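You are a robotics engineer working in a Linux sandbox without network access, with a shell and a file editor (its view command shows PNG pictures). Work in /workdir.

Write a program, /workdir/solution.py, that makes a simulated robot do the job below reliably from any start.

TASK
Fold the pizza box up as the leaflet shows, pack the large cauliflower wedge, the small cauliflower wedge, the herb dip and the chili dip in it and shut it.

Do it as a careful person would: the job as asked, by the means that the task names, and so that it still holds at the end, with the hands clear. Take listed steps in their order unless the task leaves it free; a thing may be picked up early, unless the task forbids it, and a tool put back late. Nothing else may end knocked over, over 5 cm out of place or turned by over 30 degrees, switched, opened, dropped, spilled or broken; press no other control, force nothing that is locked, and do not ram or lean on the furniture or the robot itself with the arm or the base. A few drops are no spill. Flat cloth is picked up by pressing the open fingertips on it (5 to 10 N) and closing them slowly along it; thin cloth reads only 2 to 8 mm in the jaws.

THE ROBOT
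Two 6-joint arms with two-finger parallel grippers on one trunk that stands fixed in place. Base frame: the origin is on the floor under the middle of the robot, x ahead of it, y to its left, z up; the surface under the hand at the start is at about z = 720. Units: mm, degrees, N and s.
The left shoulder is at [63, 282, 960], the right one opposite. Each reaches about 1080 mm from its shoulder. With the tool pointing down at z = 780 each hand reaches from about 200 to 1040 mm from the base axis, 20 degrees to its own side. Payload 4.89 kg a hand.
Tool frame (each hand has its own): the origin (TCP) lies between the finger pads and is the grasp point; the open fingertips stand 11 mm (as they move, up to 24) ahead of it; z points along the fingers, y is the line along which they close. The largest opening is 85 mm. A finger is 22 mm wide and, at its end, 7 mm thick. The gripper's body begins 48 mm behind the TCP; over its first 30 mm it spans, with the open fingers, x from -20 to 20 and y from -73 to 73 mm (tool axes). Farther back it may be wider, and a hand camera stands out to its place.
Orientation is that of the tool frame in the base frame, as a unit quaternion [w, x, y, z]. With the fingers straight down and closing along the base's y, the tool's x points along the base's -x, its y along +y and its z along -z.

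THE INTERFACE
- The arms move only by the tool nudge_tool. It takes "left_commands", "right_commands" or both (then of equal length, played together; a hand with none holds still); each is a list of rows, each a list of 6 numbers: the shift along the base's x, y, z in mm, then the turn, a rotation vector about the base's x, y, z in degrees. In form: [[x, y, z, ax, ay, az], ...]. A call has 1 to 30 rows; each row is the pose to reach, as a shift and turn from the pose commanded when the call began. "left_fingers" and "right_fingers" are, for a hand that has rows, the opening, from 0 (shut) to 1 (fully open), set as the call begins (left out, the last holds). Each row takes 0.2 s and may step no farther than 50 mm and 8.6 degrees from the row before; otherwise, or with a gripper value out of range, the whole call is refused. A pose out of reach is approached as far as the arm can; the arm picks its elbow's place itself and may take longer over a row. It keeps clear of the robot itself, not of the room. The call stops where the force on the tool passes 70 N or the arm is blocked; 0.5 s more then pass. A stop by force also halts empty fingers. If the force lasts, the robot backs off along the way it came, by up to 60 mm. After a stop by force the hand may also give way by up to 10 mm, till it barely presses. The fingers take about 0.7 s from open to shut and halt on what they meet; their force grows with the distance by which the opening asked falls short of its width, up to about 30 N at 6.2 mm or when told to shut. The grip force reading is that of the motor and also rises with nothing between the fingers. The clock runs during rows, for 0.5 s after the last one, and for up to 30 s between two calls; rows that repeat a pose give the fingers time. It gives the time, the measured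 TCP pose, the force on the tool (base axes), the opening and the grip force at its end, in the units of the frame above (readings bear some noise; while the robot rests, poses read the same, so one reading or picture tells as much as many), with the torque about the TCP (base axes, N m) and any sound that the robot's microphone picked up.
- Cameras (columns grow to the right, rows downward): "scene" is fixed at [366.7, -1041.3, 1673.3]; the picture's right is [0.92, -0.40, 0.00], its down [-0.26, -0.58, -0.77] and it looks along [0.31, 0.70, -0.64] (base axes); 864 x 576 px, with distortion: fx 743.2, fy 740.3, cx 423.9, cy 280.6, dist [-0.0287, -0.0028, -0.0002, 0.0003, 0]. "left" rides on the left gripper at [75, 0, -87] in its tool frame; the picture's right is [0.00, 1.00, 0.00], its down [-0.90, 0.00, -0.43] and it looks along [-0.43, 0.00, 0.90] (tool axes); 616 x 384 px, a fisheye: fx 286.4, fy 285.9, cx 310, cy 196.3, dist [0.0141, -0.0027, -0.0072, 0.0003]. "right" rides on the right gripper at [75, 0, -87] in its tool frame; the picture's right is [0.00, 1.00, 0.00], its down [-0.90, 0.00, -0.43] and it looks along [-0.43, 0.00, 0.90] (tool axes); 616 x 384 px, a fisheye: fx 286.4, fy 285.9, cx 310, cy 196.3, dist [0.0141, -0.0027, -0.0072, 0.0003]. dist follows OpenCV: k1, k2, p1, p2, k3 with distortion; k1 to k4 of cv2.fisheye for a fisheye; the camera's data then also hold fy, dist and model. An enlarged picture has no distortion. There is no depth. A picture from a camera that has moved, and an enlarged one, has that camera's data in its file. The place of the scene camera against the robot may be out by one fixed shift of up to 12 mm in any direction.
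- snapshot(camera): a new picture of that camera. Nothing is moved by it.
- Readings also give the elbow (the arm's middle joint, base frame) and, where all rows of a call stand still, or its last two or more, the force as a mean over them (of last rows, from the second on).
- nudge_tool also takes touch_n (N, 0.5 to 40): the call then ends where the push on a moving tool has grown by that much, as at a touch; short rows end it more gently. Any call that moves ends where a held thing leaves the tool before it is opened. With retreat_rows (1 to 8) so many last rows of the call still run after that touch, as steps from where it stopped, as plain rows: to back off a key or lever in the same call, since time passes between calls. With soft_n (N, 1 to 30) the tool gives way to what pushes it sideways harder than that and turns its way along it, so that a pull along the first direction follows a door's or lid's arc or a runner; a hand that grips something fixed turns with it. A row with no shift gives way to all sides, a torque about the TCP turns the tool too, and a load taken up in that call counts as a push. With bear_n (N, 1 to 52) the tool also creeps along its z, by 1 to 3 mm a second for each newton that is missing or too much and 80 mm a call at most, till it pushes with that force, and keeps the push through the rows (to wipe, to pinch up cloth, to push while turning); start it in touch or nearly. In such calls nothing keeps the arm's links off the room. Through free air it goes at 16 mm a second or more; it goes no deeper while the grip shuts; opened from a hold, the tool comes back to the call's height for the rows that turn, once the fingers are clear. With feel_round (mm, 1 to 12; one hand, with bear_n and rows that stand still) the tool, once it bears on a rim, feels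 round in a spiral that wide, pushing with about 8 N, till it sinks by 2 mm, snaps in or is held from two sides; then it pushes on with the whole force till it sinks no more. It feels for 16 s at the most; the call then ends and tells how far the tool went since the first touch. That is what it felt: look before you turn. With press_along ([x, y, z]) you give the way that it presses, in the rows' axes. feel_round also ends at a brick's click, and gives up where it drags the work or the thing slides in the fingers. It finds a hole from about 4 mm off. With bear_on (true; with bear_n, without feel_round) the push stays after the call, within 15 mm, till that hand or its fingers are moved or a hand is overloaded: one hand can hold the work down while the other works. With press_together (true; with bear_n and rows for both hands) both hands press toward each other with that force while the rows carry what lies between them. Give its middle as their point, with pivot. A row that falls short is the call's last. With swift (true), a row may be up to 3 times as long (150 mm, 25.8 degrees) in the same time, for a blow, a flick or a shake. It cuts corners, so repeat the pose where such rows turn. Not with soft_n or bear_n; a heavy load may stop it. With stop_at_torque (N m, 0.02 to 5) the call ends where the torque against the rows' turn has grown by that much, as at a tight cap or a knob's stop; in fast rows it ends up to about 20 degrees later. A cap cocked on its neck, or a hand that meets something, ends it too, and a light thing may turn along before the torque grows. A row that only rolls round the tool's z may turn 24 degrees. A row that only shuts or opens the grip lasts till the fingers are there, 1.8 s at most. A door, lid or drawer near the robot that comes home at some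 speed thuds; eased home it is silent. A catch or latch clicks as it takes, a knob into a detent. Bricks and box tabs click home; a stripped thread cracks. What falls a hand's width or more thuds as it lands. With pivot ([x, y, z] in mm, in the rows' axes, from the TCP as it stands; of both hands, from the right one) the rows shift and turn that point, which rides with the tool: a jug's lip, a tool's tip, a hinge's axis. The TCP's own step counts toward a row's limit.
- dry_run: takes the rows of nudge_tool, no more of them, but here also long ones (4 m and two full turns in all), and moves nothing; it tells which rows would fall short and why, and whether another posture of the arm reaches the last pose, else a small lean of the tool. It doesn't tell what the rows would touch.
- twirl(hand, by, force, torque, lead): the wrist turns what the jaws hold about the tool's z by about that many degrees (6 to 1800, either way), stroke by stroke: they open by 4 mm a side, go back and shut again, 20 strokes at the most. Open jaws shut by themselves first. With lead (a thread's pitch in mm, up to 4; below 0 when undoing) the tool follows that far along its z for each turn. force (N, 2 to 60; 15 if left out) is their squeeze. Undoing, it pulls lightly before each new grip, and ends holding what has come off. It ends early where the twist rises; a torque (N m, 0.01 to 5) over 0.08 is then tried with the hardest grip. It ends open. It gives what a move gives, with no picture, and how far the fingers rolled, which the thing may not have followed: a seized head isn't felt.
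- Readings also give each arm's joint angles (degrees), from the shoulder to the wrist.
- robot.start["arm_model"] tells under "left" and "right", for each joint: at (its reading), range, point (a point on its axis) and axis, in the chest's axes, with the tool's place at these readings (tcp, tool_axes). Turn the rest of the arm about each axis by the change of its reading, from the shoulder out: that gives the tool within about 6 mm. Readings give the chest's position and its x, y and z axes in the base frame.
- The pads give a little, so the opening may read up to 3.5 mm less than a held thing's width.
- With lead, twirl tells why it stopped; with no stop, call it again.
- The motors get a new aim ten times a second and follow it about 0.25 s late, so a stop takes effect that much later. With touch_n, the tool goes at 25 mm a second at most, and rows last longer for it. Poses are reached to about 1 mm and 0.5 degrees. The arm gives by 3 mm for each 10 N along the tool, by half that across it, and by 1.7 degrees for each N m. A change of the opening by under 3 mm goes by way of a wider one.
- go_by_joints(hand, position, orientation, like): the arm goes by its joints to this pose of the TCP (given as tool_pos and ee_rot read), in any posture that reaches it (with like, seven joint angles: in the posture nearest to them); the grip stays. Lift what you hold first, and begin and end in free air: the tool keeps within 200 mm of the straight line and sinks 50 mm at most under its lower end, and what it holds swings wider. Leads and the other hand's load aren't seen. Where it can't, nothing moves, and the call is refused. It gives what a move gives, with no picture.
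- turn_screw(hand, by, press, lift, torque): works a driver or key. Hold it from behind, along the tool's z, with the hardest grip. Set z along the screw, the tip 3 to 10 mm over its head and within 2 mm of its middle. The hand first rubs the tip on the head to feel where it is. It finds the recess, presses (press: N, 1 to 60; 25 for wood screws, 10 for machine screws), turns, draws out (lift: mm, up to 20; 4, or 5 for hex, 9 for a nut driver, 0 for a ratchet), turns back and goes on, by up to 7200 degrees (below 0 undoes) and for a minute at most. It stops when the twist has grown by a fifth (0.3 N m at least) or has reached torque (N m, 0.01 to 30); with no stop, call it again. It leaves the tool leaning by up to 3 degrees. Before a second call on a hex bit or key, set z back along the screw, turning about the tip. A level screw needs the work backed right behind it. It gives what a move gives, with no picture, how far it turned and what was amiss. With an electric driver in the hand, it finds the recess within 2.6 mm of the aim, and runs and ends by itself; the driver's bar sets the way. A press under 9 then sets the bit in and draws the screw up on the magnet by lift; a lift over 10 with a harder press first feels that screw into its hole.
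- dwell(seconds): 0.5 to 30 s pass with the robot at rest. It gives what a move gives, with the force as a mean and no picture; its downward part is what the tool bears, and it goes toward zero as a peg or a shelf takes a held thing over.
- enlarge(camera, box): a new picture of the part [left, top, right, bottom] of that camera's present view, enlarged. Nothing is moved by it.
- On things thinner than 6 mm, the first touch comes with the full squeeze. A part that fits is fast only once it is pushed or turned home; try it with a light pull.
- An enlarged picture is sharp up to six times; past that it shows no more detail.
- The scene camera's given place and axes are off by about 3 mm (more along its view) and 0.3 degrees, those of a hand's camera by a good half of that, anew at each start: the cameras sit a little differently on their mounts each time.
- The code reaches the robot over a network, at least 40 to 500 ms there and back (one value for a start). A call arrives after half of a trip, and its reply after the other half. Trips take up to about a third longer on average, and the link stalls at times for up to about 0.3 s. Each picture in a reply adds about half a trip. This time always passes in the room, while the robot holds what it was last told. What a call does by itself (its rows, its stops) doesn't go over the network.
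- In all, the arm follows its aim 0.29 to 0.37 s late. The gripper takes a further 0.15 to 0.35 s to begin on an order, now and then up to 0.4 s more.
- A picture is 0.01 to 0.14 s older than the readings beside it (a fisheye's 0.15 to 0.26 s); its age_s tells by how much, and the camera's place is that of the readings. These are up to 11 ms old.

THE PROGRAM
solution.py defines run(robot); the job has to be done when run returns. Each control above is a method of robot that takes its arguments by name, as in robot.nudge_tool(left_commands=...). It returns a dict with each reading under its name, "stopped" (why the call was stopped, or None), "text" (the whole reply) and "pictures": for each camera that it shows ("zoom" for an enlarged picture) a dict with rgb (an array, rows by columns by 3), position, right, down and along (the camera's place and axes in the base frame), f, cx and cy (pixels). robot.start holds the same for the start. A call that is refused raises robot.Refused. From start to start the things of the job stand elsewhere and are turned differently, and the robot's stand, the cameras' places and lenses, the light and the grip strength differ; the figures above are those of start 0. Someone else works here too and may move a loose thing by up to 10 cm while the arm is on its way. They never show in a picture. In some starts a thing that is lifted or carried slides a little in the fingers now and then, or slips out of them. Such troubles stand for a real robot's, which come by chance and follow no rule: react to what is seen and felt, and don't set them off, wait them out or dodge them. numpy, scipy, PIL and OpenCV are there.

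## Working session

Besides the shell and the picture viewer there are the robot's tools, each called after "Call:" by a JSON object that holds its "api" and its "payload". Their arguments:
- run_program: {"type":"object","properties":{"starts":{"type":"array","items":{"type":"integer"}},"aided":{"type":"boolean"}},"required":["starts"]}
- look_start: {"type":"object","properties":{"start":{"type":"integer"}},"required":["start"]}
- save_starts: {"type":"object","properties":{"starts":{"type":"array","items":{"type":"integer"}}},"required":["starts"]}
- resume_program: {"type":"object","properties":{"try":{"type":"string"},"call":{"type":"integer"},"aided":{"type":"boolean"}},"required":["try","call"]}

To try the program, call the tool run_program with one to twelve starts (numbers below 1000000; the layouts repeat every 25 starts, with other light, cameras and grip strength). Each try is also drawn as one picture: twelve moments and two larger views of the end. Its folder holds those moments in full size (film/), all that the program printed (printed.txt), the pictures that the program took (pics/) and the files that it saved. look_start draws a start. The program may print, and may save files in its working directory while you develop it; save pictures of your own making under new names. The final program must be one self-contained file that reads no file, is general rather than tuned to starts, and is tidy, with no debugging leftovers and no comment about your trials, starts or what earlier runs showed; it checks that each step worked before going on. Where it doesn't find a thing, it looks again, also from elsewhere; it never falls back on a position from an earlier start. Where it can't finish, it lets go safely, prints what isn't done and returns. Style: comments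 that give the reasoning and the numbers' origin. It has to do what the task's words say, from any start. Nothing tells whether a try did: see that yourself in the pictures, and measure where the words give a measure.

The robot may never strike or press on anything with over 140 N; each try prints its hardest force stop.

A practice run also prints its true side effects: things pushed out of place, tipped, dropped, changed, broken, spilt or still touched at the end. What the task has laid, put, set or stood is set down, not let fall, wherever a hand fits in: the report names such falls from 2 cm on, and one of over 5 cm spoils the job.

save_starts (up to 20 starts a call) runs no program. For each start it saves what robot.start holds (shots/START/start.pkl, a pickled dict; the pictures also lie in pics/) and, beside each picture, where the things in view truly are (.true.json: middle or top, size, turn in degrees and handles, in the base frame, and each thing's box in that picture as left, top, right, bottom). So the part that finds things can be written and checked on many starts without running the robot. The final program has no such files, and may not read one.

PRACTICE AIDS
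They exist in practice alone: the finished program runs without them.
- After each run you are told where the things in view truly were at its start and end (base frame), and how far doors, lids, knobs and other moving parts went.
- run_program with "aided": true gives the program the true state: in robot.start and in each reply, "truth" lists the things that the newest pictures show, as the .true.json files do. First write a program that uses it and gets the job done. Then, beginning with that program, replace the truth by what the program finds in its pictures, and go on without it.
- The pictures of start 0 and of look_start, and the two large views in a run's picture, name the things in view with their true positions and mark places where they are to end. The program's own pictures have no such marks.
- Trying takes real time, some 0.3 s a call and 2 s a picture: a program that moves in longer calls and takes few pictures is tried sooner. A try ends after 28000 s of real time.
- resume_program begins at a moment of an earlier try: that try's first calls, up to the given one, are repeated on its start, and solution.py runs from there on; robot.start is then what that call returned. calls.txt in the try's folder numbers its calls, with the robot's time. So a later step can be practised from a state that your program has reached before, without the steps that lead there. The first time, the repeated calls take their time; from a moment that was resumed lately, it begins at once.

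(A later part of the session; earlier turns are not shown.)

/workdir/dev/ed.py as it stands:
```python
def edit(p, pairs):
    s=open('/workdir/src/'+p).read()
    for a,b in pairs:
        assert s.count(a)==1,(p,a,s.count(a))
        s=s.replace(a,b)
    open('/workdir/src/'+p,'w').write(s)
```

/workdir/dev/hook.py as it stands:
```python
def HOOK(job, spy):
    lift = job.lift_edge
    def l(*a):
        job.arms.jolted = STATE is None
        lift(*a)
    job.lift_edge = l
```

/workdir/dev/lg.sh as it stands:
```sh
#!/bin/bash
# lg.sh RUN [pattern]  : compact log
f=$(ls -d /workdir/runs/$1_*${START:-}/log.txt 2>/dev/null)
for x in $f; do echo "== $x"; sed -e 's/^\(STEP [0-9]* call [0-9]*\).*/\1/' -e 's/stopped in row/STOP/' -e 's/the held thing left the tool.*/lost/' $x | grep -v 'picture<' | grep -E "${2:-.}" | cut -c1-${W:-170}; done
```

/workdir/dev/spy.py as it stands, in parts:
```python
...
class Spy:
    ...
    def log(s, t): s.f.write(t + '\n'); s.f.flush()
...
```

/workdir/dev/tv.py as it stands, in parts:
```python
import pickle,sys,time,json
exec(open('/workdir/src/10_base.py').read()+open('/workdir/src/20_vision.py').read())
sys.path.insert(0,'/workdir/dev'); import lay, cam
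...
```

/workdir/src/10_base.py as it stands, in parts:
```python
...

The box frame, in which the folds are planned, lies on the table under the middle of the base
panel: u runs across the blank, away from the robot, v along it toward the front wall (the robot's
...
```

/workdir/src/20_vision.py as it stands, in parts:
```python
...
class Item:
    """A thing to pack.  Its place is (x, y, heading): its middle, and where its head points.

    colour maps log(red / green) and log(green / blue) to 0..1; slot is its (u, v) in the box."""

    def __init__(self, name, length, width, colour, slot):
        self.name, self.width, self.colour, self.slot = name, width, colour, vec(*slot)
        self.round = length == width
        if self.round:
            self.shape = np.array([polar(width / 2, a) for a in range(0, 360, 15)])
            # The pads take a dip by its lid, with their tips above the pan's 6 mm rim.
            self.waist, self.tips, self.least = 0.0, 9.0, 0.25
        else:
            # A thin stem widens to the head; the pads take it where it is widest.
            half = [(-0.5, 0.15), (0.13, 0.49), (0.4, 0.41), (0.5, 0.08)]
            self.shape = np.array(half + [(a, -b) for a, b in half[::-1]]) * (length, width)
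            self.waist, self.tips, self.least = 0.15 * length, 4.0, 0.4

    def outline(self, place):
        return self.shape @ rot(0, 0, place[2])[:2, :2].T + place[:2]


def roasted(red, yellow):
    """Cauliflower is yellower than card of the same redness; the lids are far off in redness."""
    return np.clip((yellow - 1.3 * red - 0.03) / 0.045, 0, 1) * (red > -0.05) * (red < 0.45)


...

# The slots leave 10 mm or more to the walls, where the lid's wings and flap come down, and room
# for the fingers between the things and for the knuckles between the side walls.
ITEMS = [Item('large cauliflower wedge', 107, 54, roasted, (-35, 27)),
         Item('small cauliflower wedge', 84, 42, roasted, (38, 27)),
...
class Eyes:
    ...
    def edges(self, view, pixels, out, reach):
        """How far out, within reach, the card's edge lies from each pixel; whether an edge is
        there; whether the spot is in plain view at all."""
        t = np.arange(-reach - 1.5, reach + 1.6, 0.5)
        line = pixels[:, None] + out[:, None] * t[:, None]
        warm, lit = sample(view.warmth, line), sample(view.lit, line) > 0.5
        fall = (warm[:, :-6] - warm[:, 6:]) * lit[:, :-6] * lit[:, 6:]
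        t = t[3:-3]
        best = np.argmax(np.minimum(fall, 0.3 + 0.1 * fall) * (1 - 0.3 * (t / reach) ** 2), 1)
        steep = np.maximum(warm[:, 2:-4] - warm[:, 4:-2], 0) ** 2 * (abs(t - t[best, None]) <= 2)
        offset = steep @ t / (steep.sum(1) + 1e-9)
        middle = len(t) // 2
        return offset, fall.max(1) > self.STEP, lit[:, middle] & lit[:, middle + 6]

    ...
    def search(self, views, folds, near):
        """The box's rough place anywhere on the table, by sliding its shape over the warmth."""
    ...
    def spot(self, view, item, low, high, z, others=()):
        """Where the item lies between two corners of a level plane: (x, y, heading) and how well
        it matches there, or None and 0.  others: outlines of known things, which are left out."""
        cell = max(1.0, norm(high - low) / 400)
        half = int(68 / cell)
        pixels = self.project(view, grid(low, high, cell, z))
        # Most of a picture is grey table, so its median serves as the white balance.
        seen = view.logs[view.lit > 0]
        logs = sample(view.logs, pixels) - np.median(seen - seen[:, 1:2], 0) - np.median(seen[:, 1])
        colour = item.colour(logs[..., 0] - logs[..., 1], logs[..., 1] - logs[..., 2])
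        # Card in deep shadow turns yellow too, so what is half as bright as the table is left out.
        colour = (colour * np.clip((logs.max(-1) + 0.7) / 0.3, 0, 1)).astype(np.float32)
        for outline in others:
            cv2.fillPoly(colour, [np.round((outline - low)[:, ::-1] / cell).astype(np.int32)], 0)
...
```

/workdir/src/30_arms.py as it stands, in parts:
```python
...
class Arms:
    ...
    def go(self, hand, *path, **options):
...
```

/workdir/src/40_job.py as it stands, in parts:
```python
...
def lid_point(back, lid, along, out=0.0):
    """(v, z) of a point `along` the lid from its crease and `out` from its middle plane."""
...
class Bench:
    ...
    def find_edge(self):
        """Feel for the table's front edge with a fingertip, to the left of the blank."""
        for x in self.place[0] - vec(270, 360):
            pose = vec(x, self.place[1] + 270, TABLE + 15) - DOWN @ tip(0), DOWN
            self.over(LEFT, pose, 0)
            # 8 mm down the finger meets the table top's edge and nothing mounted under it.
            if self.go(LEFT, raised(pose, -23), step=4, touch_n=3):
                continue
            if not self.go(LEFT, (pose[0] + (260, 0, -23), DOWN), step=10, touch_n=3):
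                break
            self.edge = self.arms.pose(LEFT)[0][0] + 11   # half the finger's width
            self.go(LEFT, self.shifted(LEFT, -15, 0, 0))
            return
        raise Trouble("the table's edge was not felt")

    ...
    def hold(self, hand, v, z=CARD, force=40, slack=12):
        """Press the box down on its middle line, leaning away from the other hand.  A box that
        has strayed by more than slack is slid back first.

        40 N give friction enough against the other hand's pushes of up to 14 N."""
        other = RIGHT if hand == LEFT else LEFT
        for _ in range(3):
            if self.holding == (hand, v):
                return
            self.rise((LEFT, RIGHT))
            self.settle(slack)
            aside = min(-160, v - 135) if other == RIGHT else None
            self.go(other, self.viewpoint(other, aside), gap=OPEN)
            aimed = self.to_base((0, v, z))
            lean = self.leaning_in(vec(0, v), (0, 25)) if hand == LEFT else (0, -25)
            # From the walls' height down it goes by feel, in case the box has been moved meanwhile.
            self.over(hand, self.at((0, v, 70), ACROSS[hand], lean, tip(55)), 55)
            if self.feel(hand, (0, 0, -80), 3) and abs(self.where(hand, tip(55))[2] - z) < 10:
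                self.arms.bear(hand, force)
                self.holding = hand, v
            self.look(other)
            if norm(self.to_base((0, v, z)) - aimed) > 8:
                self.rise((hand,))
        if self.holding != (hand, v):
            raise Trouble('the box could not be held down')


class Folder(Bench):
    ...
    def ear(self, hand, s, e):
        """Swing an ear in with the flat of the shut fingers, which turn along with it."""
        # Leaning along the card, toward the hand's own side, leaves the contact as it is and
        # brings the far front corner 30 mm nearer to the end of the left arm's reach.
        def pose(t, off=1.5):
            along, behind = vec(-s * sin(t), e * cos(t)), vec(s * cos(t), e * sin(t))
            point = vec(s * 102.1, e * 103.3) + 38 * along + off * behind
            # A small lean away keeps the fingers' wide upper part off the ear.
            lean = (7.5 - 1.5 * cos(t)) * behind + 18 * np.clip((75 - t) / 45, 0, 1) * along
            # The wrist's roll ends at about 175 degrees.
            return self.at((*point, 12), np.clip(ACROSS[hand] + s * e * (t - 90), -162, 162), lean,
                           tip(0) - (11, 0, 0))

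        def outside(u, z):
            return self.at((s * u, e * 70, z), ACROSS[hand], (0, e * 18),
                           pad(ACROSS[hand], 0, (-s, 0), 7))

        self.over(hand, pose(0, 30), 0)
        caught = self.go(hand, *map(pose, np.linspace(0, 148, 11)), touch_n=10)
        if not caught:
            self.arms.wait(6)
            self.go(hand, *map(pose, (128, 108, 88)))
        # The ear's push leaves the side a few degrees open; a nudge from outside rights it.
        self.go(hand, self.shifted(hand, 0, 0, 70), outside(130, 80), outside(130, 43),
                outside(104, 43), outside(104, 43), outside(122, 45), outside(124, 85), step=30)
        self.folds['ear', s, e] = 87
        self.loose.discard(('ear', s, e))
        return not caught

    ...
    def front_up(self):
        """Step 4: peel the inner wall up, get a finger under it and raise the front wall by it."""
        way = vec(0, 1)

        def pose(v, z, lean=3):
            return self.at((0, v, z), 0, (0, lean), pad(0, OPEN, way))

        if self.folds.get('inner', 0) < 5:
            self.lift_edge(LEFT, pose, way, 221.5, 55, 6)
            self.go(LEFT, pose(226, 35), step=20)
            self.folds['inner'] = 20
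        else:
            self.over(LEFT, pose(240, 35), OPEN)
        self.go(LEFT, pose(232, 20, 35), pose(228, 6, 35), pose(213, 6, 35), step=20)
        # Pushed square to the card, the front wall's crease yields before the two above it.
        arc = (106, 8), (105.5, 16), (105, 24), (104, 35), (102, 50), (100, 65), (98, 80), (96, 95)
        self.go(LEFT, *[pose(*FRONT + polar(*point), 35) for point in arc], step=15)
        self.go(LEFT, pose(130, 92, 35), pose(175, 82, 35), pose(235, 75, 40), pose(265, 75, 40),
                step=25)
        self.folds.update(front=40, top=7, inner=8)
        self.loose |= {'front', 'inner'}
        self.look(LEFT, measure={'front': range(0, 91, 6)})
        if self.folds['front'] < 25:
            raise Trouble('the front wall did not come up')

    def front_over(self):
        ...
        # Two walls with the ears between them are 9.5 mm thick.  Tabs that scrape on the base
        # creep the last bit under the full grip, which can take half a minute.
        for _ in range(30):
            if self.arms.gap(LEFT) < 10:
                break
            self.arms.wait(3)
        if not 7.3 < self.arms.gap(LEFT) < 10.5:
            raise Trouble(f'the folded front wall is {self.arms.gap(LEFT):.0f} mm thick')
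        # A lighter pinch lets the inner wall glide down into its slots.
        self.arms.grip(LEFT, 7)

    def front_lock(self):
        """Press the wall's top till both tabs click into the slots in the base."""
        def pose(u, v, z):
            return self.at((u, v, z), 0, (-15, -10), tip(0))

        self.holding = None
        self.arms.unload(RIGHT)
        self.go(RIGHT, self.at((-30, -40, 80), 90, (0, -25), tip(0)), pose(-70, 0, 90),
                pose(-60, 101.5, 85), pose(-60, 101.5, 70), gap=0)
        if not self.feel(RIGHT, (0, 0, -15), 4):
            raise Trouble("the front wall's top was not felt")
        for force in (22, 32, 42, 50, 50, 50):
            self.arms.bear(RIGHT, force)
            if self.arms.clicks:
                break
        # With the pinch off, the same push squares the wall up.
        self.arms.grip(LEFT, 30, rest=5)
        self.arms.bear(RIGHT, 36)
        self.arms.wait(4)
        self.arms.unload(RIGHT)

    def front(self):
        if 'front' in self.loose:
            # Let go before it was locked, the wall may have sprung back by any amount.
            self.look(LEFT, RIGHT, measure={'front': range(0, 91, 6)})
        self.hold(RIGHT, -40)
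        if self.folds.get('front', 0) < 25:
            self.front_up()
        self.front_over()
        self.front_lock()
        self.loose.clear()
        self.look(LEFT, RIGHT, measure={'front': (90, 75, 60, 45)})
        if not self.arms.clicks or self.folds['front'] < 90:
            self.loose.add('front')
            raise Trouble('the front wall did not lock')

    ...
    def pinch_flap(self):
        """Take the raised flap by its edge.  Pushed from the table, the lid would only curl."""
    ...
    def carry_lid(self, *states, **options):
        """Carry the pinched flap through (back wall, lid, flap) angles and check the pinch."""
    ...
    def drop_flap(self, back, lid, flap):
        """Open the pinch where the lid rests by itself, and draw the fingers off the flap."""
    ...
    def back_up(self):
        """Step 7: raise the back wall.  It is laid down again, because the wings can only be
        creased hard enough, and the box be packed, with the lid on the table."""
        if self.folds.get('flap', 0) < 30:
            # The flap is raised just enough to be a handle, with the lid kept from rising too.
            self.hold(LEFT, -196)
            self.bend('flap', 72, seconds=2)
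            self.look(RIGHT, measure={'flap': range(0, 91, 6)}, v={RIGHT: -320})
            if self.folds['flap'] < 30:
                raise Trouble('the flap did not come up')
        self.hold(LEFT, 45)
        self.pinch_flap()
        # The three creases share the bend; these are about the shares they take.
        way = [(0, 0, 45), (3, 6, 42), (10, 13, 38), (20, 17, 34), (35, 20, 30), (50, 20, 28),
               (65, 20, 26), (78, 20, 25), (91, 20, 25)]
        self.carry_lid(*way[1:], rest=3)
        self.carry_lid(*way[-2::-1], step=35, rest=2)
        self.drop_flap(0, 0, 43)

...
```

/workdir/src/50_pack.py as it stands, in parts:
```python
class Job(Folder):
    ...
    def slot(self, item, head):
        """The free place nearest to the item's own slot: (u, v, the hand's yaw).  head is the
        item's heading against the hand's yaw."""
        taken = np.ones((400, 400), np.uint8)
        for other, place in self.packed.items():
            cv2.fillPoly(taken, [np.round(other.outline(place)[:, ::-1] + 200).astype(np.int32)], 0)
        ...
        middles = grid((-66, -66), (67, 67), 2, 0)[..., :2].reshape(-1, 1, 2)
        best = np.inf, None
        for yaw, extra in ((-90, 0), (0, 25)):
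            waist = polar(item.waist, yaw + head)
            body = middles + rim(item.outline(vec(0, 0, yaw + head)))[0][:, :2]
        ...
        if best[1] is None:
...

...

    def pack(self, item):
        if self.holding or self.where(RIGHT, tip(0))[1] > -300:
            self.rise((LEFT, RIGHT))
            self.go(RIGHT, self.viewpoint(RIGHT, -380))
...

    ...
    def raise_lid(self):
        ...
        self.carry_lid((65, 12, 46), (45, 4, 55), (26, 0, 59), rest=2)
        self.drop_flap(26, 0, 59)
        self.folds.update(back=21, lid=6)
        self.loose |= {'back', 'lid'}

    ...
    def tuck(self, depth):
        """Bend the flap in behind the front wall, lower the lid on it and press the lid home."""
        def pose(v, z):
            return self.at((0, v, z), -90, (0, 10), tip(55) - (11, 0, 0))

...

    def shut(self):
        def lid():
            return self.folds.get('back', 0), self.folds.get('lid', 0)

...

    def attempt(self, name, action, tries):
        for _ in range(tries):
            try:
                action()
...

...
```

Call:
{"api": "resume_program", "payload": {"try": "060_start51", "call": 142, "aided": true}}

```text
start 51: the program ran to its end; ended at 564 s after 79 calls; force stops 0; side effects: pizza box lid is still touched; picture: runs/062_start51/film.png
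truly, at the start (base frame, mm): pizza box middle [736.0, -64.0, 721.0], turned 175.0 degrees; large cauliflower wedge middle [775.0, 293.0, 734.0], turned -76.0 degrees; pizza box inside top [736.0, -66.0, 723.0], turned 175.0 degrees; small cauliflower wedge middle [861.0, 312.0, 734.0], turned 104.0 degrees; herb dip middle [673.0, 309.0, 734.0], turned -76.0 degrees; chili dip middle [693.0, 229.0, 734.0], turned -76.0 degrees; door lever middle [489.0, 622.0, 1021.0], turned to -0.0 degrees (shut 0.0, open 40.0); pizza box right back ear middle [596.0, -184.0, 721.0], turned to 0.0 degrees (shut 90.0, open 0.0); pizza box right side middle [608.0, -52.0, 721.0], turned to -0.0 degrees (shut 90.0, open 0.0); pizza box right lid wing middle [594.0, -319.0, 721.0], turned to 0.0 degrees (shut 90.0, open 0.0); pizza box back wall middle [724.0, -198.0, 721.0], turned to -0.0 degrees (shut 90.0, open 0.0); pizza box lid middle [712.0, -326.0, 721.0], turned to 0.0 degrees (shut 90.0, open 0.0); pizza box right front ear middle [620.0, 80.0, 721.0], turned to -0.0 degrees (shut 90.0, open 0.0); pizza box front wall middle [749.0, 70.0, 721.0], turned to -0.0 degrees (shut 90.0, open 0.0); small sheet pan middle [770.0, 291.0, 725.0], turned -76.0 degrees; pizza box left back ear middle [853.0, -208.0, 721.0], turned to 0.0 degrees (shut 90.0, open 0.0)
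truly, at the end (base frame, mm): pizza box middle [711.0, -92.0, 722.0], turned 179.0 degrees; large cauliflower wedge middle [775.0, 293.0, 734.0], turned -76.0 degrees; pizza box inside top [711.0, -93.0, 723.0], turned 179.0 degrees; small cauliflower wedge middle [861.0, 312.0, 734.0], turned 104.0 degrees; herb dip middle [673.0, 309.0, 734.0], turned -76.0 degrees; chili dip middle [693.0, 229.0, 734.0], turned -76.0 degrees; pizza box back wall middle [709.0, -226.0, 721.0], turned to -0.2 degrees (shut 90.0, open 0.0); pizza box lid middle [708.0, -355.0, 721.0], turned to 0.2 degrees (shut 90.0, open 0.0); pizza box right back ear middle [637.0, -196.0, 749.0], turned to 86.7 degrees (shut 90.0, open 0.0); pizza box left back ear middle [782.0, -198.0, 749.0], turned to 85.1 degrees (shut 90.0, open 0.0); pizza box right lid wing middle [612.0, -357.0, 743.0], turned to 93.8 degrees (shut 90.0, open 0.0); pizza box left lid wing middle [803.0, -360.0, 743.0], turned to 94.0 degrees (shut 90.0, open 0.0); pizza box lid flap middle [707.0, -467.0, 742.0], turned to 62.8 degrees (shut 90.0, open 0.0); pizza box right side middle [609.0, -90.0, 749.0], turned to 89.8 degrees (shut 90.0, open 0.0); pizza box left side middle [812.0, -93.0, 749.0], turned to 89.8 degrees (shut 90.0, open 0.0); pizza box inner wall middle [712.0, 8.0, 749.0], turned to 84.7 degrees (shut 90.0, open 0.0)
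truly, parts that move: door lever turns from 0 (shut) to 40 (open) degrees: -0 at the start, -0 to -0 on the way, -0 at the end; pizza box right back ear turns from 90 (shut) to 0 (open) degrees: 0 at the start, -28.8 to 147.5 on the way, 86.7 at the end; pizza box right side turns from 90 (shut) to 0 (open) degrees: -0 at the start, -0 to 147.2 on the way, 89.8 at the end; pizza box right lid wing turns from 90 (shut) to 0 (open) degrees: 0 at the start, 0 to 158.4 on the way, 93.8 at the end; pizza box back wall turns from 90 (shut) to 0 (open) degrees: -0 at the start, -1.6 to 90.4 on the way, -0.2 at the end; pizza box lid turns from 90 (shut) to 0 (open) degrees: 0 at the start, -0.2 to 20.2 on the way, 0.2 at the end; pizza box right front ear turns from 90 (shut) to 0 (open) degrees: -0 at the start, -28.9 to 145.3 on the way, 89.6 at the end; pizza box front wall turns from 90 (shut) to 0 (open) degrees: -0 at the start, -0.1 to 90.5 on the way, 89.5 at the end
ok
```

```bash
cd /workdir; W=150 dev/lg.sh 062 | sed -n '/STEP 4/,/STEP 5/p' | grep -vE "rise<|unload|wait<" | cut -c1-150 | tail -32
```

```text
#147 380s look<hold<back_up R[55.1 -331.8 235. ] e[0.1 -0.8 0. ] F[0.1 -0.6 0. ] g85.3 
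      TRUE box [708.0, -90.0, 722.0] -1 tilt 0 | IW=84.4 LBE=85.0 LS=89.8 RBE=86.6 RS=89.8 large c([775.0, 293.0, 734.0], -76.0, 0) small c([861.0, 31
      SEEN  [708.2 -91.5  -0.6] [208 298] 
#149 384s over<lift_edge<l R[ 1.2 -376.2  22.7] e[1.2 -0.6 -0.6] F[-0.5 -0.5 0. ] g85.3 
#150 386s feel<lift_edge<l R[ 0.7 -376.2  13.1] e[0.4 -0.5 8. ] F[1.1 0.4 0.9] g85.3 TOUCH
#151 387s lift_edge<l<bend R[ 1.1 -369.8  13. ] e[0.8 -1.1 0.9] F[-0.7 -1.7 2.5] g85.3 
#152 389s lift_edge<l<bend R[ 1.4 -368.1  13. ] e[1.1 -0.9 0.9] F[-0.3 -2.5 1.7] g85.3 
#153 390s lift_edge<l<bend R[ 1.4 -368.  13. ] e[1.1 -2.3 0.9] F[-0.5 -3.7 3.3] g85.3 
#154 392s lift_edge<l<bend R[ 1.4 -367.8  12.8] e[1.1 -3.6 0.7] F[0. -9.7 2. ] g85.8 
#155 395s lift_edge<l<bend R[ 1.1 -353.9  45.2] e[1.1 -4.2 3.4] F[1.3 -11.8  6.6] g85.8 
#156 397s bend<back_up R[ 1.3 -375.6  15.2] e[1.3 -1. -0.1] F[0.3 -0.4 -0.3] g85.1 
#157 400s bend<back_up R[ 0.3 -335.8  45.9] e[0.3 -1.3 -0.3] F[1.3 -3.1 -0.5] g85.1 
#158 402s bend<back_up R[ 0.2 -333.7  46.5] e[0.2 -1. -0.3] F[0. -3.1 -0.5] g85.1 
#160 407s bend<back_up R[ 0.3 -377.2 102. ] e[0.3 1. -1.3] F[0.5 0.2 0. ] g85.1 
#162 410s look<back_up R[54.9 -321.2 235.5] e[-0.1 -1.2 0.5] F[0.1 -0.2 0.7] g85.1 
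      TRUE box [708.0, -90.0, 722.0] -1 tilt 0 | LF=41.7
      SEEN  [709.  -91.   -0.8] [218 280] flap=41
#167 419s hold<back_up R[56.2 -162.2 233.4] e[1.2 -2.2 -1.6] F[-0.1 -0.6 -0.3] g85.1 
#168 422s over<hold<back_up L[-0.9 53.9 89.1] e[-0.9 0.5 1.1] F[-0.8 -0. -0.8] g55.2 
#169 428s feel<hold<back_up L[0.1 53.2 25.6] e[0.3 -0.3 17.3] F[-0.8 0.4 0.7] g55.2 TOUCH
#170 430s bear<hold<back_up L[1.3 52.4 23.6] e[1.5 -1.1 -2. ] F[-6.6 1.2 38.9] g60.5 
#171 432s look<hold<back_up R[55.4 -160.3 233.6] e[0.4 -0.3 -1.4] F[-0.3 1.  0.5] g85.1 
      TRUE box [708.0, -91.0, 721.0] -1 tilt 0 | FW=89.5 LFE=89.6 RFE=89.6 WT=94.8
      SEEN  [708.3 -90.7  -0.6] [218 234] flap=37
#173 437s over<pinch_flap<back_up R[ 0.5 -429.9  57.2] e[0.5 -0.7 -0.3] F[-0.1 -0.9 -0.2] g26.5 
#174 438s pinch_flap<back_up R[ 0.2 -403.2  33.4] e[0.2 -0.5 -1.2] F[0.3 0. -0.1] g26.5 
#175 441s grip<pinch_flap<back_up R[-0.6 -403.3  34.4] e[-0.7 -0.5 0.1] F[0.9 1.7 -0.7] g3.0 
#176 446s carry_lid<back_up R[-0.7  3.1 282.3] e[-0.7 -0.5 1.2] F[-3.2 1.3 2.3] g3.0 
#177 451s carry_lid<back_up R[ 0.7 -400.9  38.2] e[0.7 -0.6 1. ] F[3.1 -3.  3.8] g2.9 
#178 454s grip<drop_flap<back_up R[ 0.8 -401.  38.3] e[0.8 -0.7 1.1] F[-0.6 -0.1 -0.5] g40.1 
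#179 455s drop_flap<back_up R[-0.3 -443.8  75. ] e[-0.3 0.1 -0.5] F[-0.3 -0. -0.7] g40.1 
STEP 5 call 179
```

```bash
cd /workdir && python3 dev/build.py dev 5
```

```text
(no output)
```

Call:
{"api": "run_program", "payload": {"starts": [36,51], "aided": true}}

```text
start 36: the program ran to its end; ended at 577 s after 231 calls; force stops 0; side effects: pizza box lid is still touched; picture: runs/063_start36/film.png
truly, at the start (base frame, mm): pizza box middle [819.0, -53.0, 721.0], turned 169.0 degrees; large cauliflower wedge middle [825.0, 292.0, 734.0], turned -96.0 degrees; pizza box inside top [819.0, -54.0, 723.0], turned 169.0 degrees; small cauliflower wedge middle [912.0, 280.0, 734.0], turned 84.0 degrees; herb dip middle [735.0, 342.0, 734.0], turned -96.0 degrees; chili dip middle [726.0, 261.0, 734.0], turned -96.0 degrees; pizza box right back ear middle [667.0, -158.0, 721.0], turned to 0.0 degrees (shut 90.0, open 0.0); pizza box right front ear middle [718.0, 102.0, 721.0], turned to -0.0 degrees (shut 90.0, open 0.0); pizza box right side middle [692.0, -28.0, 721.0], turned to 0.0 degrees (shut 90.0, open 0.0); small sheet pan middle [820.0, 291.0, 725.0], turned -96.0 degrees; pizza box right lid wing middle [651.0, -292.0, 721.0], turned to 0.0 degrees (shut 90.0, open 0.0); pizza box back wall middle [793.0, -184.0, 721.0], turned to -0.0 degrees (shut 90.0, open 0.0); pizza box inner wall middle [856.0, 139.0, 721.0], turned to 0.0 degrees (shut 90.0, open 0.0); pizza box lid middle [768.0, -311.0, 721.0], turned to 0.0 degrees (shut 90.0, open 0.0); pizza box wall top middle [851.0, 109.0, 721.0], turned to -0.0 degrees (shut 90.0, open 0.0); pizza box front wall middle [845.0, 79.0, 721.0], turned to -0.0 degrees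 (shut 90.0, open 0.0)
truly, at the end (base frame, mm): pizza box middle [704.0, -87.0, 722.0], turned 179.0 degrees; large cauliflower wedge middle [825.0, 292.0, 734.0], turned -96.0 degrees; pizza box inside top [704.0, -89.0, 723.0], turned 179.0 degrees; small cauliflower wedge middle [912.0, 280.0, 734.0], turned 84.0 degrees; herb dip middle [735.0, 342.0, 734.0], turned -96.0 degrees; chili dip middle [726.0, 261.0, 734.0], turned -96.0 degrees; pizza box back wall middle [702.0, -222.0, 721.0], turned to -0.2 degrees (shut 90.0, open 0.0); pizza box lid middle [701.0, -351.0, 721.0], turned to 0.2 degrees (shut 90.0, open 0.0); pizza box right back ear middle [630.0, -192.0, 749.0], turned to 85.9 degrees (shut 90.0, open 0.0); pizza box left back ear middle [775.0, -193.0, 749.0], turned to 85.6 degrees (shut 90.0, open 0.0); pizza box left lid wing middle [796.0, -355.0, 743.0], turned to 94.7 degrees (shut 90.0, open 0.0); pizza box right lid wing middle [605.0, -353.0, 743.0], turned to 92.5 degrees (shut 90.0, open 0.0); pizza box lid flap middle [700.0, -462.0, 742.0], turned to 63.2 degrees (shut 90.0, open 0.0); pizza box right side middle [602.0, -86.0, 749.0], turned to 89.8 degrees (shut 90.0, open 0.0); pizza box left side middle [805.0, -88.0, 749.0], turned to 89.8 degrees (shut 90.0, open 0.0); pizza box inner wall middle [705.0, 12.0, 749.0], turned to 84.7 degrees (shut 90.0, open 0.0)
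truly, parts that move: pizza box right back ear turns from 90 (shut) to 0 (open) degrees: 0 at the start, -27.9 to 146.7 on the way, 85.9 at the end; pizza box right front ear turns from 90 (shut) to 0 (open) degrees: -0 at the start, -27.9 to 147.1 on the way, 89.6 at the end; pizza box right side turns from 90 (shut) to 0 (open) degrees: 0 at the start, 0 to 146.7 on the way, 89.8 at the end; pizza box right lid wing turns from 90 (shut) to 0 (open) degrees: 0 at the start, 0 to 156.3 on the way, 92.5 at the end; pizza box back wall turns from 90 (shut) to 0 (open) degrees: -0 at the start, -1.1 to 90.4 on the way, -0.2 at the end; pizza box inner wall turns from 90 (shut) to 0 (open) degrees: 0 at the start, 0 to 108.3 on the way, 84.7 at the end; pizza box lid turns from 90 (shut) to 0 (open) degrees: 0 at the start, -0.2 to 20.1 on the way, 0.2 at the end; pizza box wall top turns from 90 (shut) to 0 (open) degrees: -0 at the start, -0 to 97.1 on the way, 94.7 at the end
ok

start 51: the program ran to its end; ended at 566 s after 217 calls; force stops 0; side effects: pizza box lid is still touched; picture: runs/063_start51/film.png
truly, at the start (base frame, mm): pizza box middle [736.0, -64.0, 721.0], turned 175.0 degrees; large cauliflower wedge middle [775.0, 293.0, 734.0], turned -76.0 degrees; pizza box inside top [736.0, -66.0, 723.0], turned 175.0 degrees; small cauliflower wedge middle [861.0, 312.0, 734.0], turned 104.0 degrees; herb dip middle [673.0, 309.0, 734.0], turned -76.0 degrees; chili dip middle [693.0, 229.0, 734.0], turned -76.0 degrees; door lever middle [489.0, 622.0, 1021.0], turned to -0.0 degrees (shut 0.0, open 40.0); pizza box right back ear middle [596.0, -184.0, 721.0], turned to 0.0 degrees (shut 90.0, open 0.0); pizza box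 right side middle [608.0, -52.0, 721.0], turned to -0.0 degrees (shut 90.0, open 0.0); pizza box right lid wing middle [594.0, -319.0, 721.0], turned to 0.0 degrees (shut 90.0, open 0.0); pizza box back wall middle [724.0, -198.0, 721.0], turned to -0.0 degrees (shut 90.0, open 0.0); pizza box lid middle [712.0, -326.0, 721.0], turned to 0.0 degrees (shut 90.0, open 0.0); pizza box right front ear middle [620.0, 80.0, 721.0], turned to -0.0 degrees (shut 90.0, open 0.0); pizza box front wall middle [749.0, 70.0, 721.0], turned to -0.0 degrees (shut 90.0, open 0.0); small sheet pan middle [770.0, 291.0, 725.0], turned -76.0 degrees; pizza box left back ear middle [853.0, -208.0, 721.0], turned to 0.0 degrees (shut 90.0, open 0.0)
truly, at the end (base frame, mm): pizza box middle [704.0, -92.0, 722.0], turned 179.0 degrees; large cauliflower wedge middle [775.0, 293.0, 734.0], turned -76.0 degrees; pizza box inside top [704.0, -94.0, 723.0], turned 179.0 degrees; small cauliflower wedge middle [861.0, 312.0, 734.0], turned 104.0 degrees; herb dip middle [673.0, 309.0, 734.0], turned -76.0 degrees; chili dip middle [693.0, 229.0, 734.0], turned -76.0 degrees; pizza box back wall middle [702.0, -226.0, 721.0], turned to -0.2 degrees (shut 90.0, open 0.0); pizza box lid middle [700.0, -355.0, 721.0], turned to 0.2 degrees (shut 90.0, open 0.0); pizza box right back ear middle [630.0, -196.0, 749.0], turned to 86.7 degrees (shut 90.0, open 0.0); pizza box left back ear middle [774.0, -199.0, 749.0], turned to 85.6 degrees (shut 90.0, open 0.0); pizza box right lid wing middle [604.0, -358.0, 743.0], turned to 94.6 degrees (shut 90.0, open 0.0); pizza box left lid wing middle [795.0, -361.0, 743.0], turned to 95.1 degrees (shut 90.0, open 0.0); pizza box lid flap middle [698.0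, -467.0, 742.0], turned to 62.2 degrees (shut 90.0, open 0.0); pizza box right side middle [602.0, -91.0, 749.0], turned to 89.8 degrees (shut 90.0, open 0.0); pizza box left side middle [805.0, -94.0, 749.0], turned to 89.8 degrees (shut 90.0, open 0.0); pizza box inner wall middle [705.0, 8.0, 749.0], turned to 84.7 degrees (shut 90.0, open 0.0)
truly, parts that move: door lever turns from 0 (shut) to 40 (open) degrees: -0 at the start, -0 to -0 on the way, -0 at the end; pizza box right back ear turns from 90 (shut) to 0 (open) degrees: 0 at the start, -27.9 to 147.7 on the way, 86.7 at the end; pizza box right side turns from 90 (shut) to 0 (open) degrees: -0 at the start, -0 to 146.9 on the way, 89.8 at the end; pizza box right lid wing turns from 90 (shut) to 0 (open) degrees: 0 at the start, 0 to 159.7 on the way, 94.6 at the end; pizza box back wall turns from 90 (shut) to 0 (open) degrees: -0 at the start, -1.6 to 90.4 on the way, -0.2 at the end; pizza box lid turns from 90 (shut) to 0 (open) degrees: 0 at the start, -0.2 to 20.6 on the way, 0.2 at the end; pizza box right front ear turns from 90 (shut) to 0 (open) degrees: -0 at the start, -27.9 to 145.3 on the way, 89.6 at the end; pizza box front wall turns from 90 (shut) to 0 (open) degrees: -0 at the start, -0 to 90.5 on the way, 89.5 at the end
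ok
```

```bash
cd /workdir && rm dev/hook.py; for s in 36 51; do START=start$s W=180 dev/lg.sh 063 | sed -n '1,/STEP 1/p' | grep -E "SEEN" | cut -c12-34 | tr '\n' ' ' | sed 's/ \+/ /g'; echo; done; cat > dev/lifts.py <<'E'
import re,glob,sys
for f in sorted(glob.glob(f'/workdir/runs/{sys.argv[1]}_*/log.txt')):
    L=open(f).read().split('\n'); out=[]
    for i,l in enumerate(L):
        if ' lift_edge<' in l and ' lift_edge<' not in L[i+1]:
            F=lambda s:[float(x) for x in re.search(r'F\[([^]]*)\]',s)[1].split()]
            a,b=F(L[i-1]),F(l); out.append(f"{max(abs(a[0]),abs(a[1])):.0f}>{max(abs(b[0]),abs(b[1])):.0f}")
    print(f.split('/')[-2],' | '.join(out))
E
python3 dev/lifts.py 063; echo; grep -h "FAILED\|TEXT" runs/060_*/log.txt runs/063_*/log.txt | cut -c1-130 | head -20; echo; for s in 31 32 33 34 35 36 50 52 53; do grep -c "wait<front_over" runs/060_start$s/log.txt; done | tr '\n' ' '; echo;  for s in 31 32 33 34 35 36 50 52 53; do grep "HEARD" runs/060_start$s/log.txt | grep -o "F\[[^]]*\].*" ; done
```

```text
 [818.3 -54.4 -11. ] [4 [818. -56.2 -11. ] [3 [712.8 -77.5 -1.2] [4 [699.3 -85.1 -0.1] [4 [699.6 -85.2 -0.1] [4 [697.9 -85.9 -0.1] [4 
 [734.2 -62. -5.4] [5 [733. -63. -5.4] [2 [705.5 -92.2 -0.3] [4 [696.6 -92. -0.2] [4 [696.8 -92.1 -0.1] [4 [694.9 -90.5 -0.3] [4 
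063_start36 15>11 | 10>12 | 9>10 | 16>12
063_start51 13>10 | 8>10 | 10>12 | 15>10


0 2 3 0 0 1 0 0 5 
F[1.4 5.3 -0.4] g9.1 HEARD click, click
F[-4.4 -2.6 21.8] g0.0 HEARD click, click
F[-3.2 -5.4 21.2] g0.1 HEARD click, click
F[-4.4 -6. 31.9] g0.2 HEARD click, click
F[-3.1 -6.1 21.4] g0.0 HEARD click, click
F[-4.4 -2.9 21.8] g0.0 HEARD click, click
F[-3.6 -2.6 20.7] g0.1 HEARD click, click
F[-4.5 -3.2 23.5] g0.1 HEARD click, click
F[-3.8 -6.4 21.5] g0.0 HEARD click, click
```

```bash
cd /workdir && python3 - <<'E'
import sys; sys.path.insert(0,'dev')
from ed import edit
edit('10_base.py',[
("""The box frame, in which""","""The hand cameras find the box by the outline of a jointed model of the blank, and the things by
colour and shape.  One hand presses the box down while the other folds it in the leaflet's order.

The box frame, in which"""),
])
edit('20_vision.py',[
("""    colour maps log(red / green) and log(green / blue) to 0..1; slot is its (u, v) in the box.\"\"\"
""","""    colour maps log(red / green) and log(green / blue) to 0..1; slot is its (u, v) in the box.
    The fingers take it `waist` ahead of its middle, with their tips `tips` above its bottom.  A
    match counts from the score `least` on, which is about half of what a clear view gives.\"\"\"
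"""),
("""def roasted(red, yellow):
""","""# The colour limits lie between the ratios that pictures show on the things and on the card.

def roasted(red, yellow):
"""),
("""# The slots leave 10 mm or more to the walls, where the lid's wings and flap come down, and room
# for the fingers between the things and for the knuckles between the side walls.
""","""# The sizes were measured like the blank's.  The slots leave 10 mm or more to the walls, where the
# lid's wings and flap come down, and room for the fingers and the knuckles beside each thing.
"""),
("""        half = int(68 / cell)
""","""        half = int(68 / cell)   # half the longest thing and the 9 mm band round it, and a little
"""),
("""        t = t[3:-3]
        best =""","""        t = t[3:-3]
        # Of two clear edges the nearer one wins; the steepest part of its fall places it finely.
        best ="""),
])
edit('30_arms.py',[
("""    tips stand from 11 mm (open) to 24 mm (shut) ahead of the TCP.\"\"\"""","""    tips stand from 11 mm (open) to 24 mm (shut) ahead of the TCP, as the description says.\"\"\""""),
])
edit('40_job.py',[
("""        \"\"\"Feel for the table's front edge with a fingertip, to the left of the blank.\"\"\"
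""","""        \"\"\"Feel for the table's front edge with a fingertip, 270 mm to the left of the base's
        middle, where the blank has ended.  If the finger meets the top, it starts farther out.\"\"\"
"""),
("""        # Leaning along the card, toward the hand's own side, leaves the contact as it is and
        # brings the far front corner 30 mm nearer to the end of the left arm's reach.
        def pose(t, off=1.5):
            along, behind""","""        # Leaning along the card, toward the hand's own side, leaves the contact as it is and
        # saves the left arm 30 mm of reach at the far front corner.
        def pose(t, off=1.5):
            \"\"\"The fingers 38 mm out along the 60 mm ear, `off` behind it, when it is at t.\"\"\"
            along, behind"""),
("""        \"\"\"Step 4: peel the inner wall up, get a finger under it and raise the front wall by it.\"\"\"
""","""        \"\"\"Step 4: peel the inner wall up, get a finger under it and raise the front wall by it.

        The three walls reach 115 mm from the foot, and less as their creases give.\"\"\"
"""),
("""        # A lighter pinch lets""","""        # A lighter pinch, of about 12 N, lets"""),
("""        for force in (22, 32, 42, 50, 50, 50):
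""","""        # No harder than it takes, and no harder than bear_n allows.
        for force in (22, 32, 42, 50, 50, 50):
"""),
("""    def front(self):
""","""    def front(self):
        \"\"\"Steps 4 to 6.  The wall counts as locked if it clicked and stands when it is let go.\"\"\"
"""),
])
edit('50_pack.py',[
("""        self.pinch_flap()
        self.carry_lid((3, 6, 56)""","""        self.pinch_flap()
        # The shares of the bend differ from those in back_up, now that the flap is creased.
        self.carry_lid((3, 6, 56)"""),
("""        self.drop_flap(26, 0, 59)
""","""        self.drop_flap(26, 0, 59)
        # Its own weight takes the lid a little lower.
"""),
("""        \"\"\"Bend the flap in behind the front wall, lower the lid on it and press the lid home.\"\"\"
""","""        \"\"\"Bend the flap in to v = depth, behind the front wall's inner face at 97, lower the lid
        and press it home.  Tells whether it went home.\"\"\"
"""),
("""    def shut(self):
""","""    def shut(self):
        \"\"\"Step 9.  The box counts as shut if it is seen so with both hands off it.\"\"\"
"""),
("""        for _ in range(3):
            if lid_point(*lid(), 203)[1] > 65:
""","""        for _ in range(3):
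            # The finger needs 65 mm under the lid's end.
            if lid_point(*lid(), 203)[1] > 65:
"""),
("""    def pack(self, item):
""","""    def pack(self, item):
        \"\"\"Find the item, put it in the box and see that it lies there.\"\"\"
"""),
("""    def attempt(self, name, action, tries):
""","""    def attempt(self, name, action, tries):
        \"\"\"Try a step till it works.  Each step starts by looking, so it can simply be redone.\"\"\"
"""),
("""        best = np.inf, None
        for yaw, extra in""","""        best = np.inf, None
        # The knuckles must pass between the walls, whose inner faces are 100 mm from the middle.
        for yaw, extra in"""),
])
E
awk 'length>100{print FILENAME":"FNR": "length}' src/*.py; python3 dev/build.py final; python3 - <<'E'
import ast,collections,re
src=open('/workdir/solution.py').read(); t=ast.parse(src)
defs=set(); uses=collections.Counter()
for n in ast.walk(t):
    if isinstance(n,(ast.FunctionDef,ast.ClassDef)): defs.add(n.name)
    if isinstance(n,ast.Name):
        (defs.add(n.id) if isinstance(n.ctx,ast.Store) else uses.update([n.id]))
    if isinstance(n,ast.Attribute):
        (defs.add(n.attr) if isinstance(n.ctx,ast.Store) else uses.update([n.attr]))
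    if isinstance(n,ast.arg): defs.add(n.arg)
print('unused:',[d for d in defs if not uses[d]])
print([l for l in src.split('\n') if re.search(r'\b(trial|run \d|start \d|truth|debug|TODO|open\()',l)])
print(len(src.split('\n')))
E
sed -n '/^class Bench/,/^class Folder/p' solution.py | sed -n '60,200p'
```

```text
unused: ['run', '_']
[]
1492
        above = max(0, TABLE + height - pose[0][2])
        self.go(hand, *[raised(pose, h) for h in (above, above, *SLOWING) if h <= above],
                gap=gap, rest=1)

    def feel(self, hand, by, force):
        """Creep along `by` till the hand touches something; tells whether it did."""
        return self.go(hand, self.shifted(hand, *by), step=3, touch_n=force)

    def rise(self, hands):
        """Lift the hands straight up; a pressing hand lets the card go gently first."""
        if self.holding and self.holding[0] in hands:
            self.arms.unload(self.holding[0])
            self.holding = None
        low = [hand for hand in hands if self.arms.aim[hand][0][2] < TABLE + self.top() + 50]
        if low:
            self.arms.move({hand: [self.lifted(hand, self.top() + 60)] for hand in low})

    def top(self):
        """Height of the box's highest point, and at least that of its walls."""
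        return max(60, *((RIMS[name][0] @ turn[2]).max() + shift[2] - TABLE
                         for name, (turn, shift) in placed(self.place, self.folds).items()))

    # ---- looking

    def viewpoint(self, hand, v=None, yaw=0, aside=(0, 0, 0)):
        """A pose that has the hand's camera 320 mm over the box's middle line, in easy reach."""
        if v is None:
            # Each hand keeps to its own half, and 135 mm from the other one.
            v = 130 if hand == LEFT else -160
            if hand == RIGHT and self.holding:
                v = min(v, self.holding[1] - 135)
        u = min(55 * cos(yaw), 765 - self.place[0])
        return self.at(vec(u, v, max(235, self.top() + 110)) + aside, yaw)

    def locate(self, views, measure=None):
        """Fit the box to the pictures; measure names creases and the angles each may have."""
        measure, free = measure or {}, [name for name in PANELS if name in self.loose]

        def fit(start):
            place, folds, tally = self.eyes.fit(views, start, self.folds, free)
            if measure:
                for name, angles in measure.items():
                    folds[name] = self.eyes.angle(views, place, folds, name, angles)
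                place, folds, tally = self.eyes.fit(views, place, folds, free, reaches=FINE)
            return *tally, place, folds

        # The box may have been moved, so a search of the whole table competes with its last place.
        guesses = self.place, self.eyes.search(views, self.folds, self.place)
        good, seen, place, folds = max(map(fit, guesses), key=lambda result: result[0])
        # The outline has some 300 points to a picture; the other arm may hide a third of them.
        if good < 80 or good < 0.5 * seen:
            return False
        # A crease that was not looked for may be seen badly from here, so its angle is not kept.
        self.place = place
        self.folds.update({name: folds[name] for name in measure})
        return True

    def look(self, *hands, measure=None, v=None, yaws=None):
        """Find the box with these hands' cameras, from other places too if need be."""
        v, yaws = v or {}, yaws or {}
        self.rise(hands)
        for aside in ((0, 0, 0), (-30, 0, 70), (-110, 0, 110)):
            self.arms.move({h: [self.viewpoint(h, v.get(h), yaws.get(h, 0), aside)] for h in hands},
                           gap=OPEN, rest=2, slack=150)
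            views = [self.arms.picture(hand) for hand in hands]
            if self.locate(views, measure):
                return views
        raise Trouble('the box is not to be seen in the shape it should have')

    # ---- shifting and holding

    def find_edge(self):
        """Feel for the table's front edge with a fingertip, 270 mm to the left of the base's
        middle, where the blank has ended.  If the finger meets the top, it starts farther out."""
        for x in self.place[0] - vec(270, 360):
            pose = vec(x, self.place[1] + 270, TABLE + 15) - DOWN @ tip(0), DOWN
            self.over(LEFT, pose, 0)
            # 8 mm down the finger meets the table top's edge and nothing mounted under it.
            if self.go(LEFT, raised(pose, -23), step=4, touch_n=3):
                continue
            if not self.go(LEFT, (pose[0] + (260, 0, -23), DOWN), step=10, touch_n=3):
                break
            self.edge = self.arms.pose(LEFT)[0][0] + 11   # half the finger's width
            self.go(LEFT, self.shifted(LEFT, -15, 0, 0))
            return
        raise Trouble("the table's edge was not felt")

    def astray(self, slack):
        """Whether the base or the lid is more than slack off its working place in x, or twice
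        that in y."""
        off = [self.to_base((0, v, 0))[:2] - self.work[:2] - (0, v) for v in (0, -275)]
        return bool((np.abs(off) > (slack, 2 * slack)).any())

    def slide(self):
        """Drag the box to its working place with one hand on the base and one on the lid."""
        # The fingers are shut: open ones curl and dig in when dragged along their closing line.
        spots = {LEFT: (45, 20), RIGHT: (-250, -10)}
        poses = {hand: self.at((0, v, 14), ACROSS[hand], (0, lean), tip(0))
                 for hand, (v, lean) in spots.items()}
        self.rise(poses)
        self.arms.move({hand: [raised(pose, height) for height in (80, 80, *SLOWING)]
                        for hand, pose in poses.items()}, gap=0, rest=1)
        for hand in poses:
            if not self.feel(hand, (0, 0, -20), 3):
                raise Trouble('no card under the fingers')
        # 7 mm deeper each hand presses with about 11 N: the pads grip, and the card still glides.
        self.arms.move({hand: [self.shifted(hand, 0, 0, -7)] for hand in poses}, rest=2)
        turn, paths = rot(0, 0, self.work[2] - self.place[2]), {}
        for hand, (position, axes) in self.arms.aim.items():
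            way = vec(*self.work[:2], 0) + turn @ (position - (*self.place[:2], 0)) - position
            # The card lags by the arm's give of 4 mm and by about a tenth of the way.
            paths[hand] = [(position + way * (1.08 + 4 / max(4, norm(way))), turn @ axes)]
        self.arms.move(paths, step=12, turn=3, rest=2)
        self.place = self.work.copy()
        self.arms.move({hand: [self.shifted(hand, 0, 0, 20)] for hand in poses}, step=10)

    def settle(self, slack):
        """Slide the box till it lies right.  On a rough table the fingers slip on it, and then
        12 mm will do, which the near panels' overhang and the arms' reach still allow."""
        for _ in range(6):
            if not self.astray(slack):
                return
            self.slide()
            self.look(LEFT, RIGHT, v={LEFT: 130, RIGHT: -290}, yaws=ACROSS)
        if self.astray(12):
            raise Trouble('the box does not slide to its working place')

    def hold(self, hand, v, z=CARD, force=40, slack=12):
        """Press the box down on its middle line, leaning away from the other hand.  A box that
        has strayed by more than slack is slid back first.

        40 N give friction enough against the other hand's pushes of up to 14 N."""
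        other = RIGHT if hand == LEFT else LEFT
        for _ in range(3):
            if self.holding == (hand, v):
                return
            self.rise((LEFT, RIGHT))
            self.settle(slack)
            aside = min(-160, v - 135) if other == RIGHT else None
            self.go(other, self.viewpoint(other, aside), gap=OPEN)
            aimed = self.to_base((0, v, z))
```

```bash
cd /workdir && sed -i 's/# A lighter pinch, of about 12 N, lets/# A lighter pinch lets/' src/40_job.py && python3 dev/build.py final && cp solution.py /workdir/dev/final_v1.py && tail -12 solution.py && md5sum solution.py
```

```text
                print(f'Letting go: {trouble}.')
        return False


def run(robot):
    job = Job(robot)
    steps = job.steps()
    for done, step in enumerate(steps):
        if not job.attempt(*step):
            print('Not done: ' + '; '.join(name for name, _, _ in steps[done:]) + '.')
            return
    print('The box is folded, packed and shut.')
6bdac1a0ead6060a3f13d3129f6f72a7  solution.py
```

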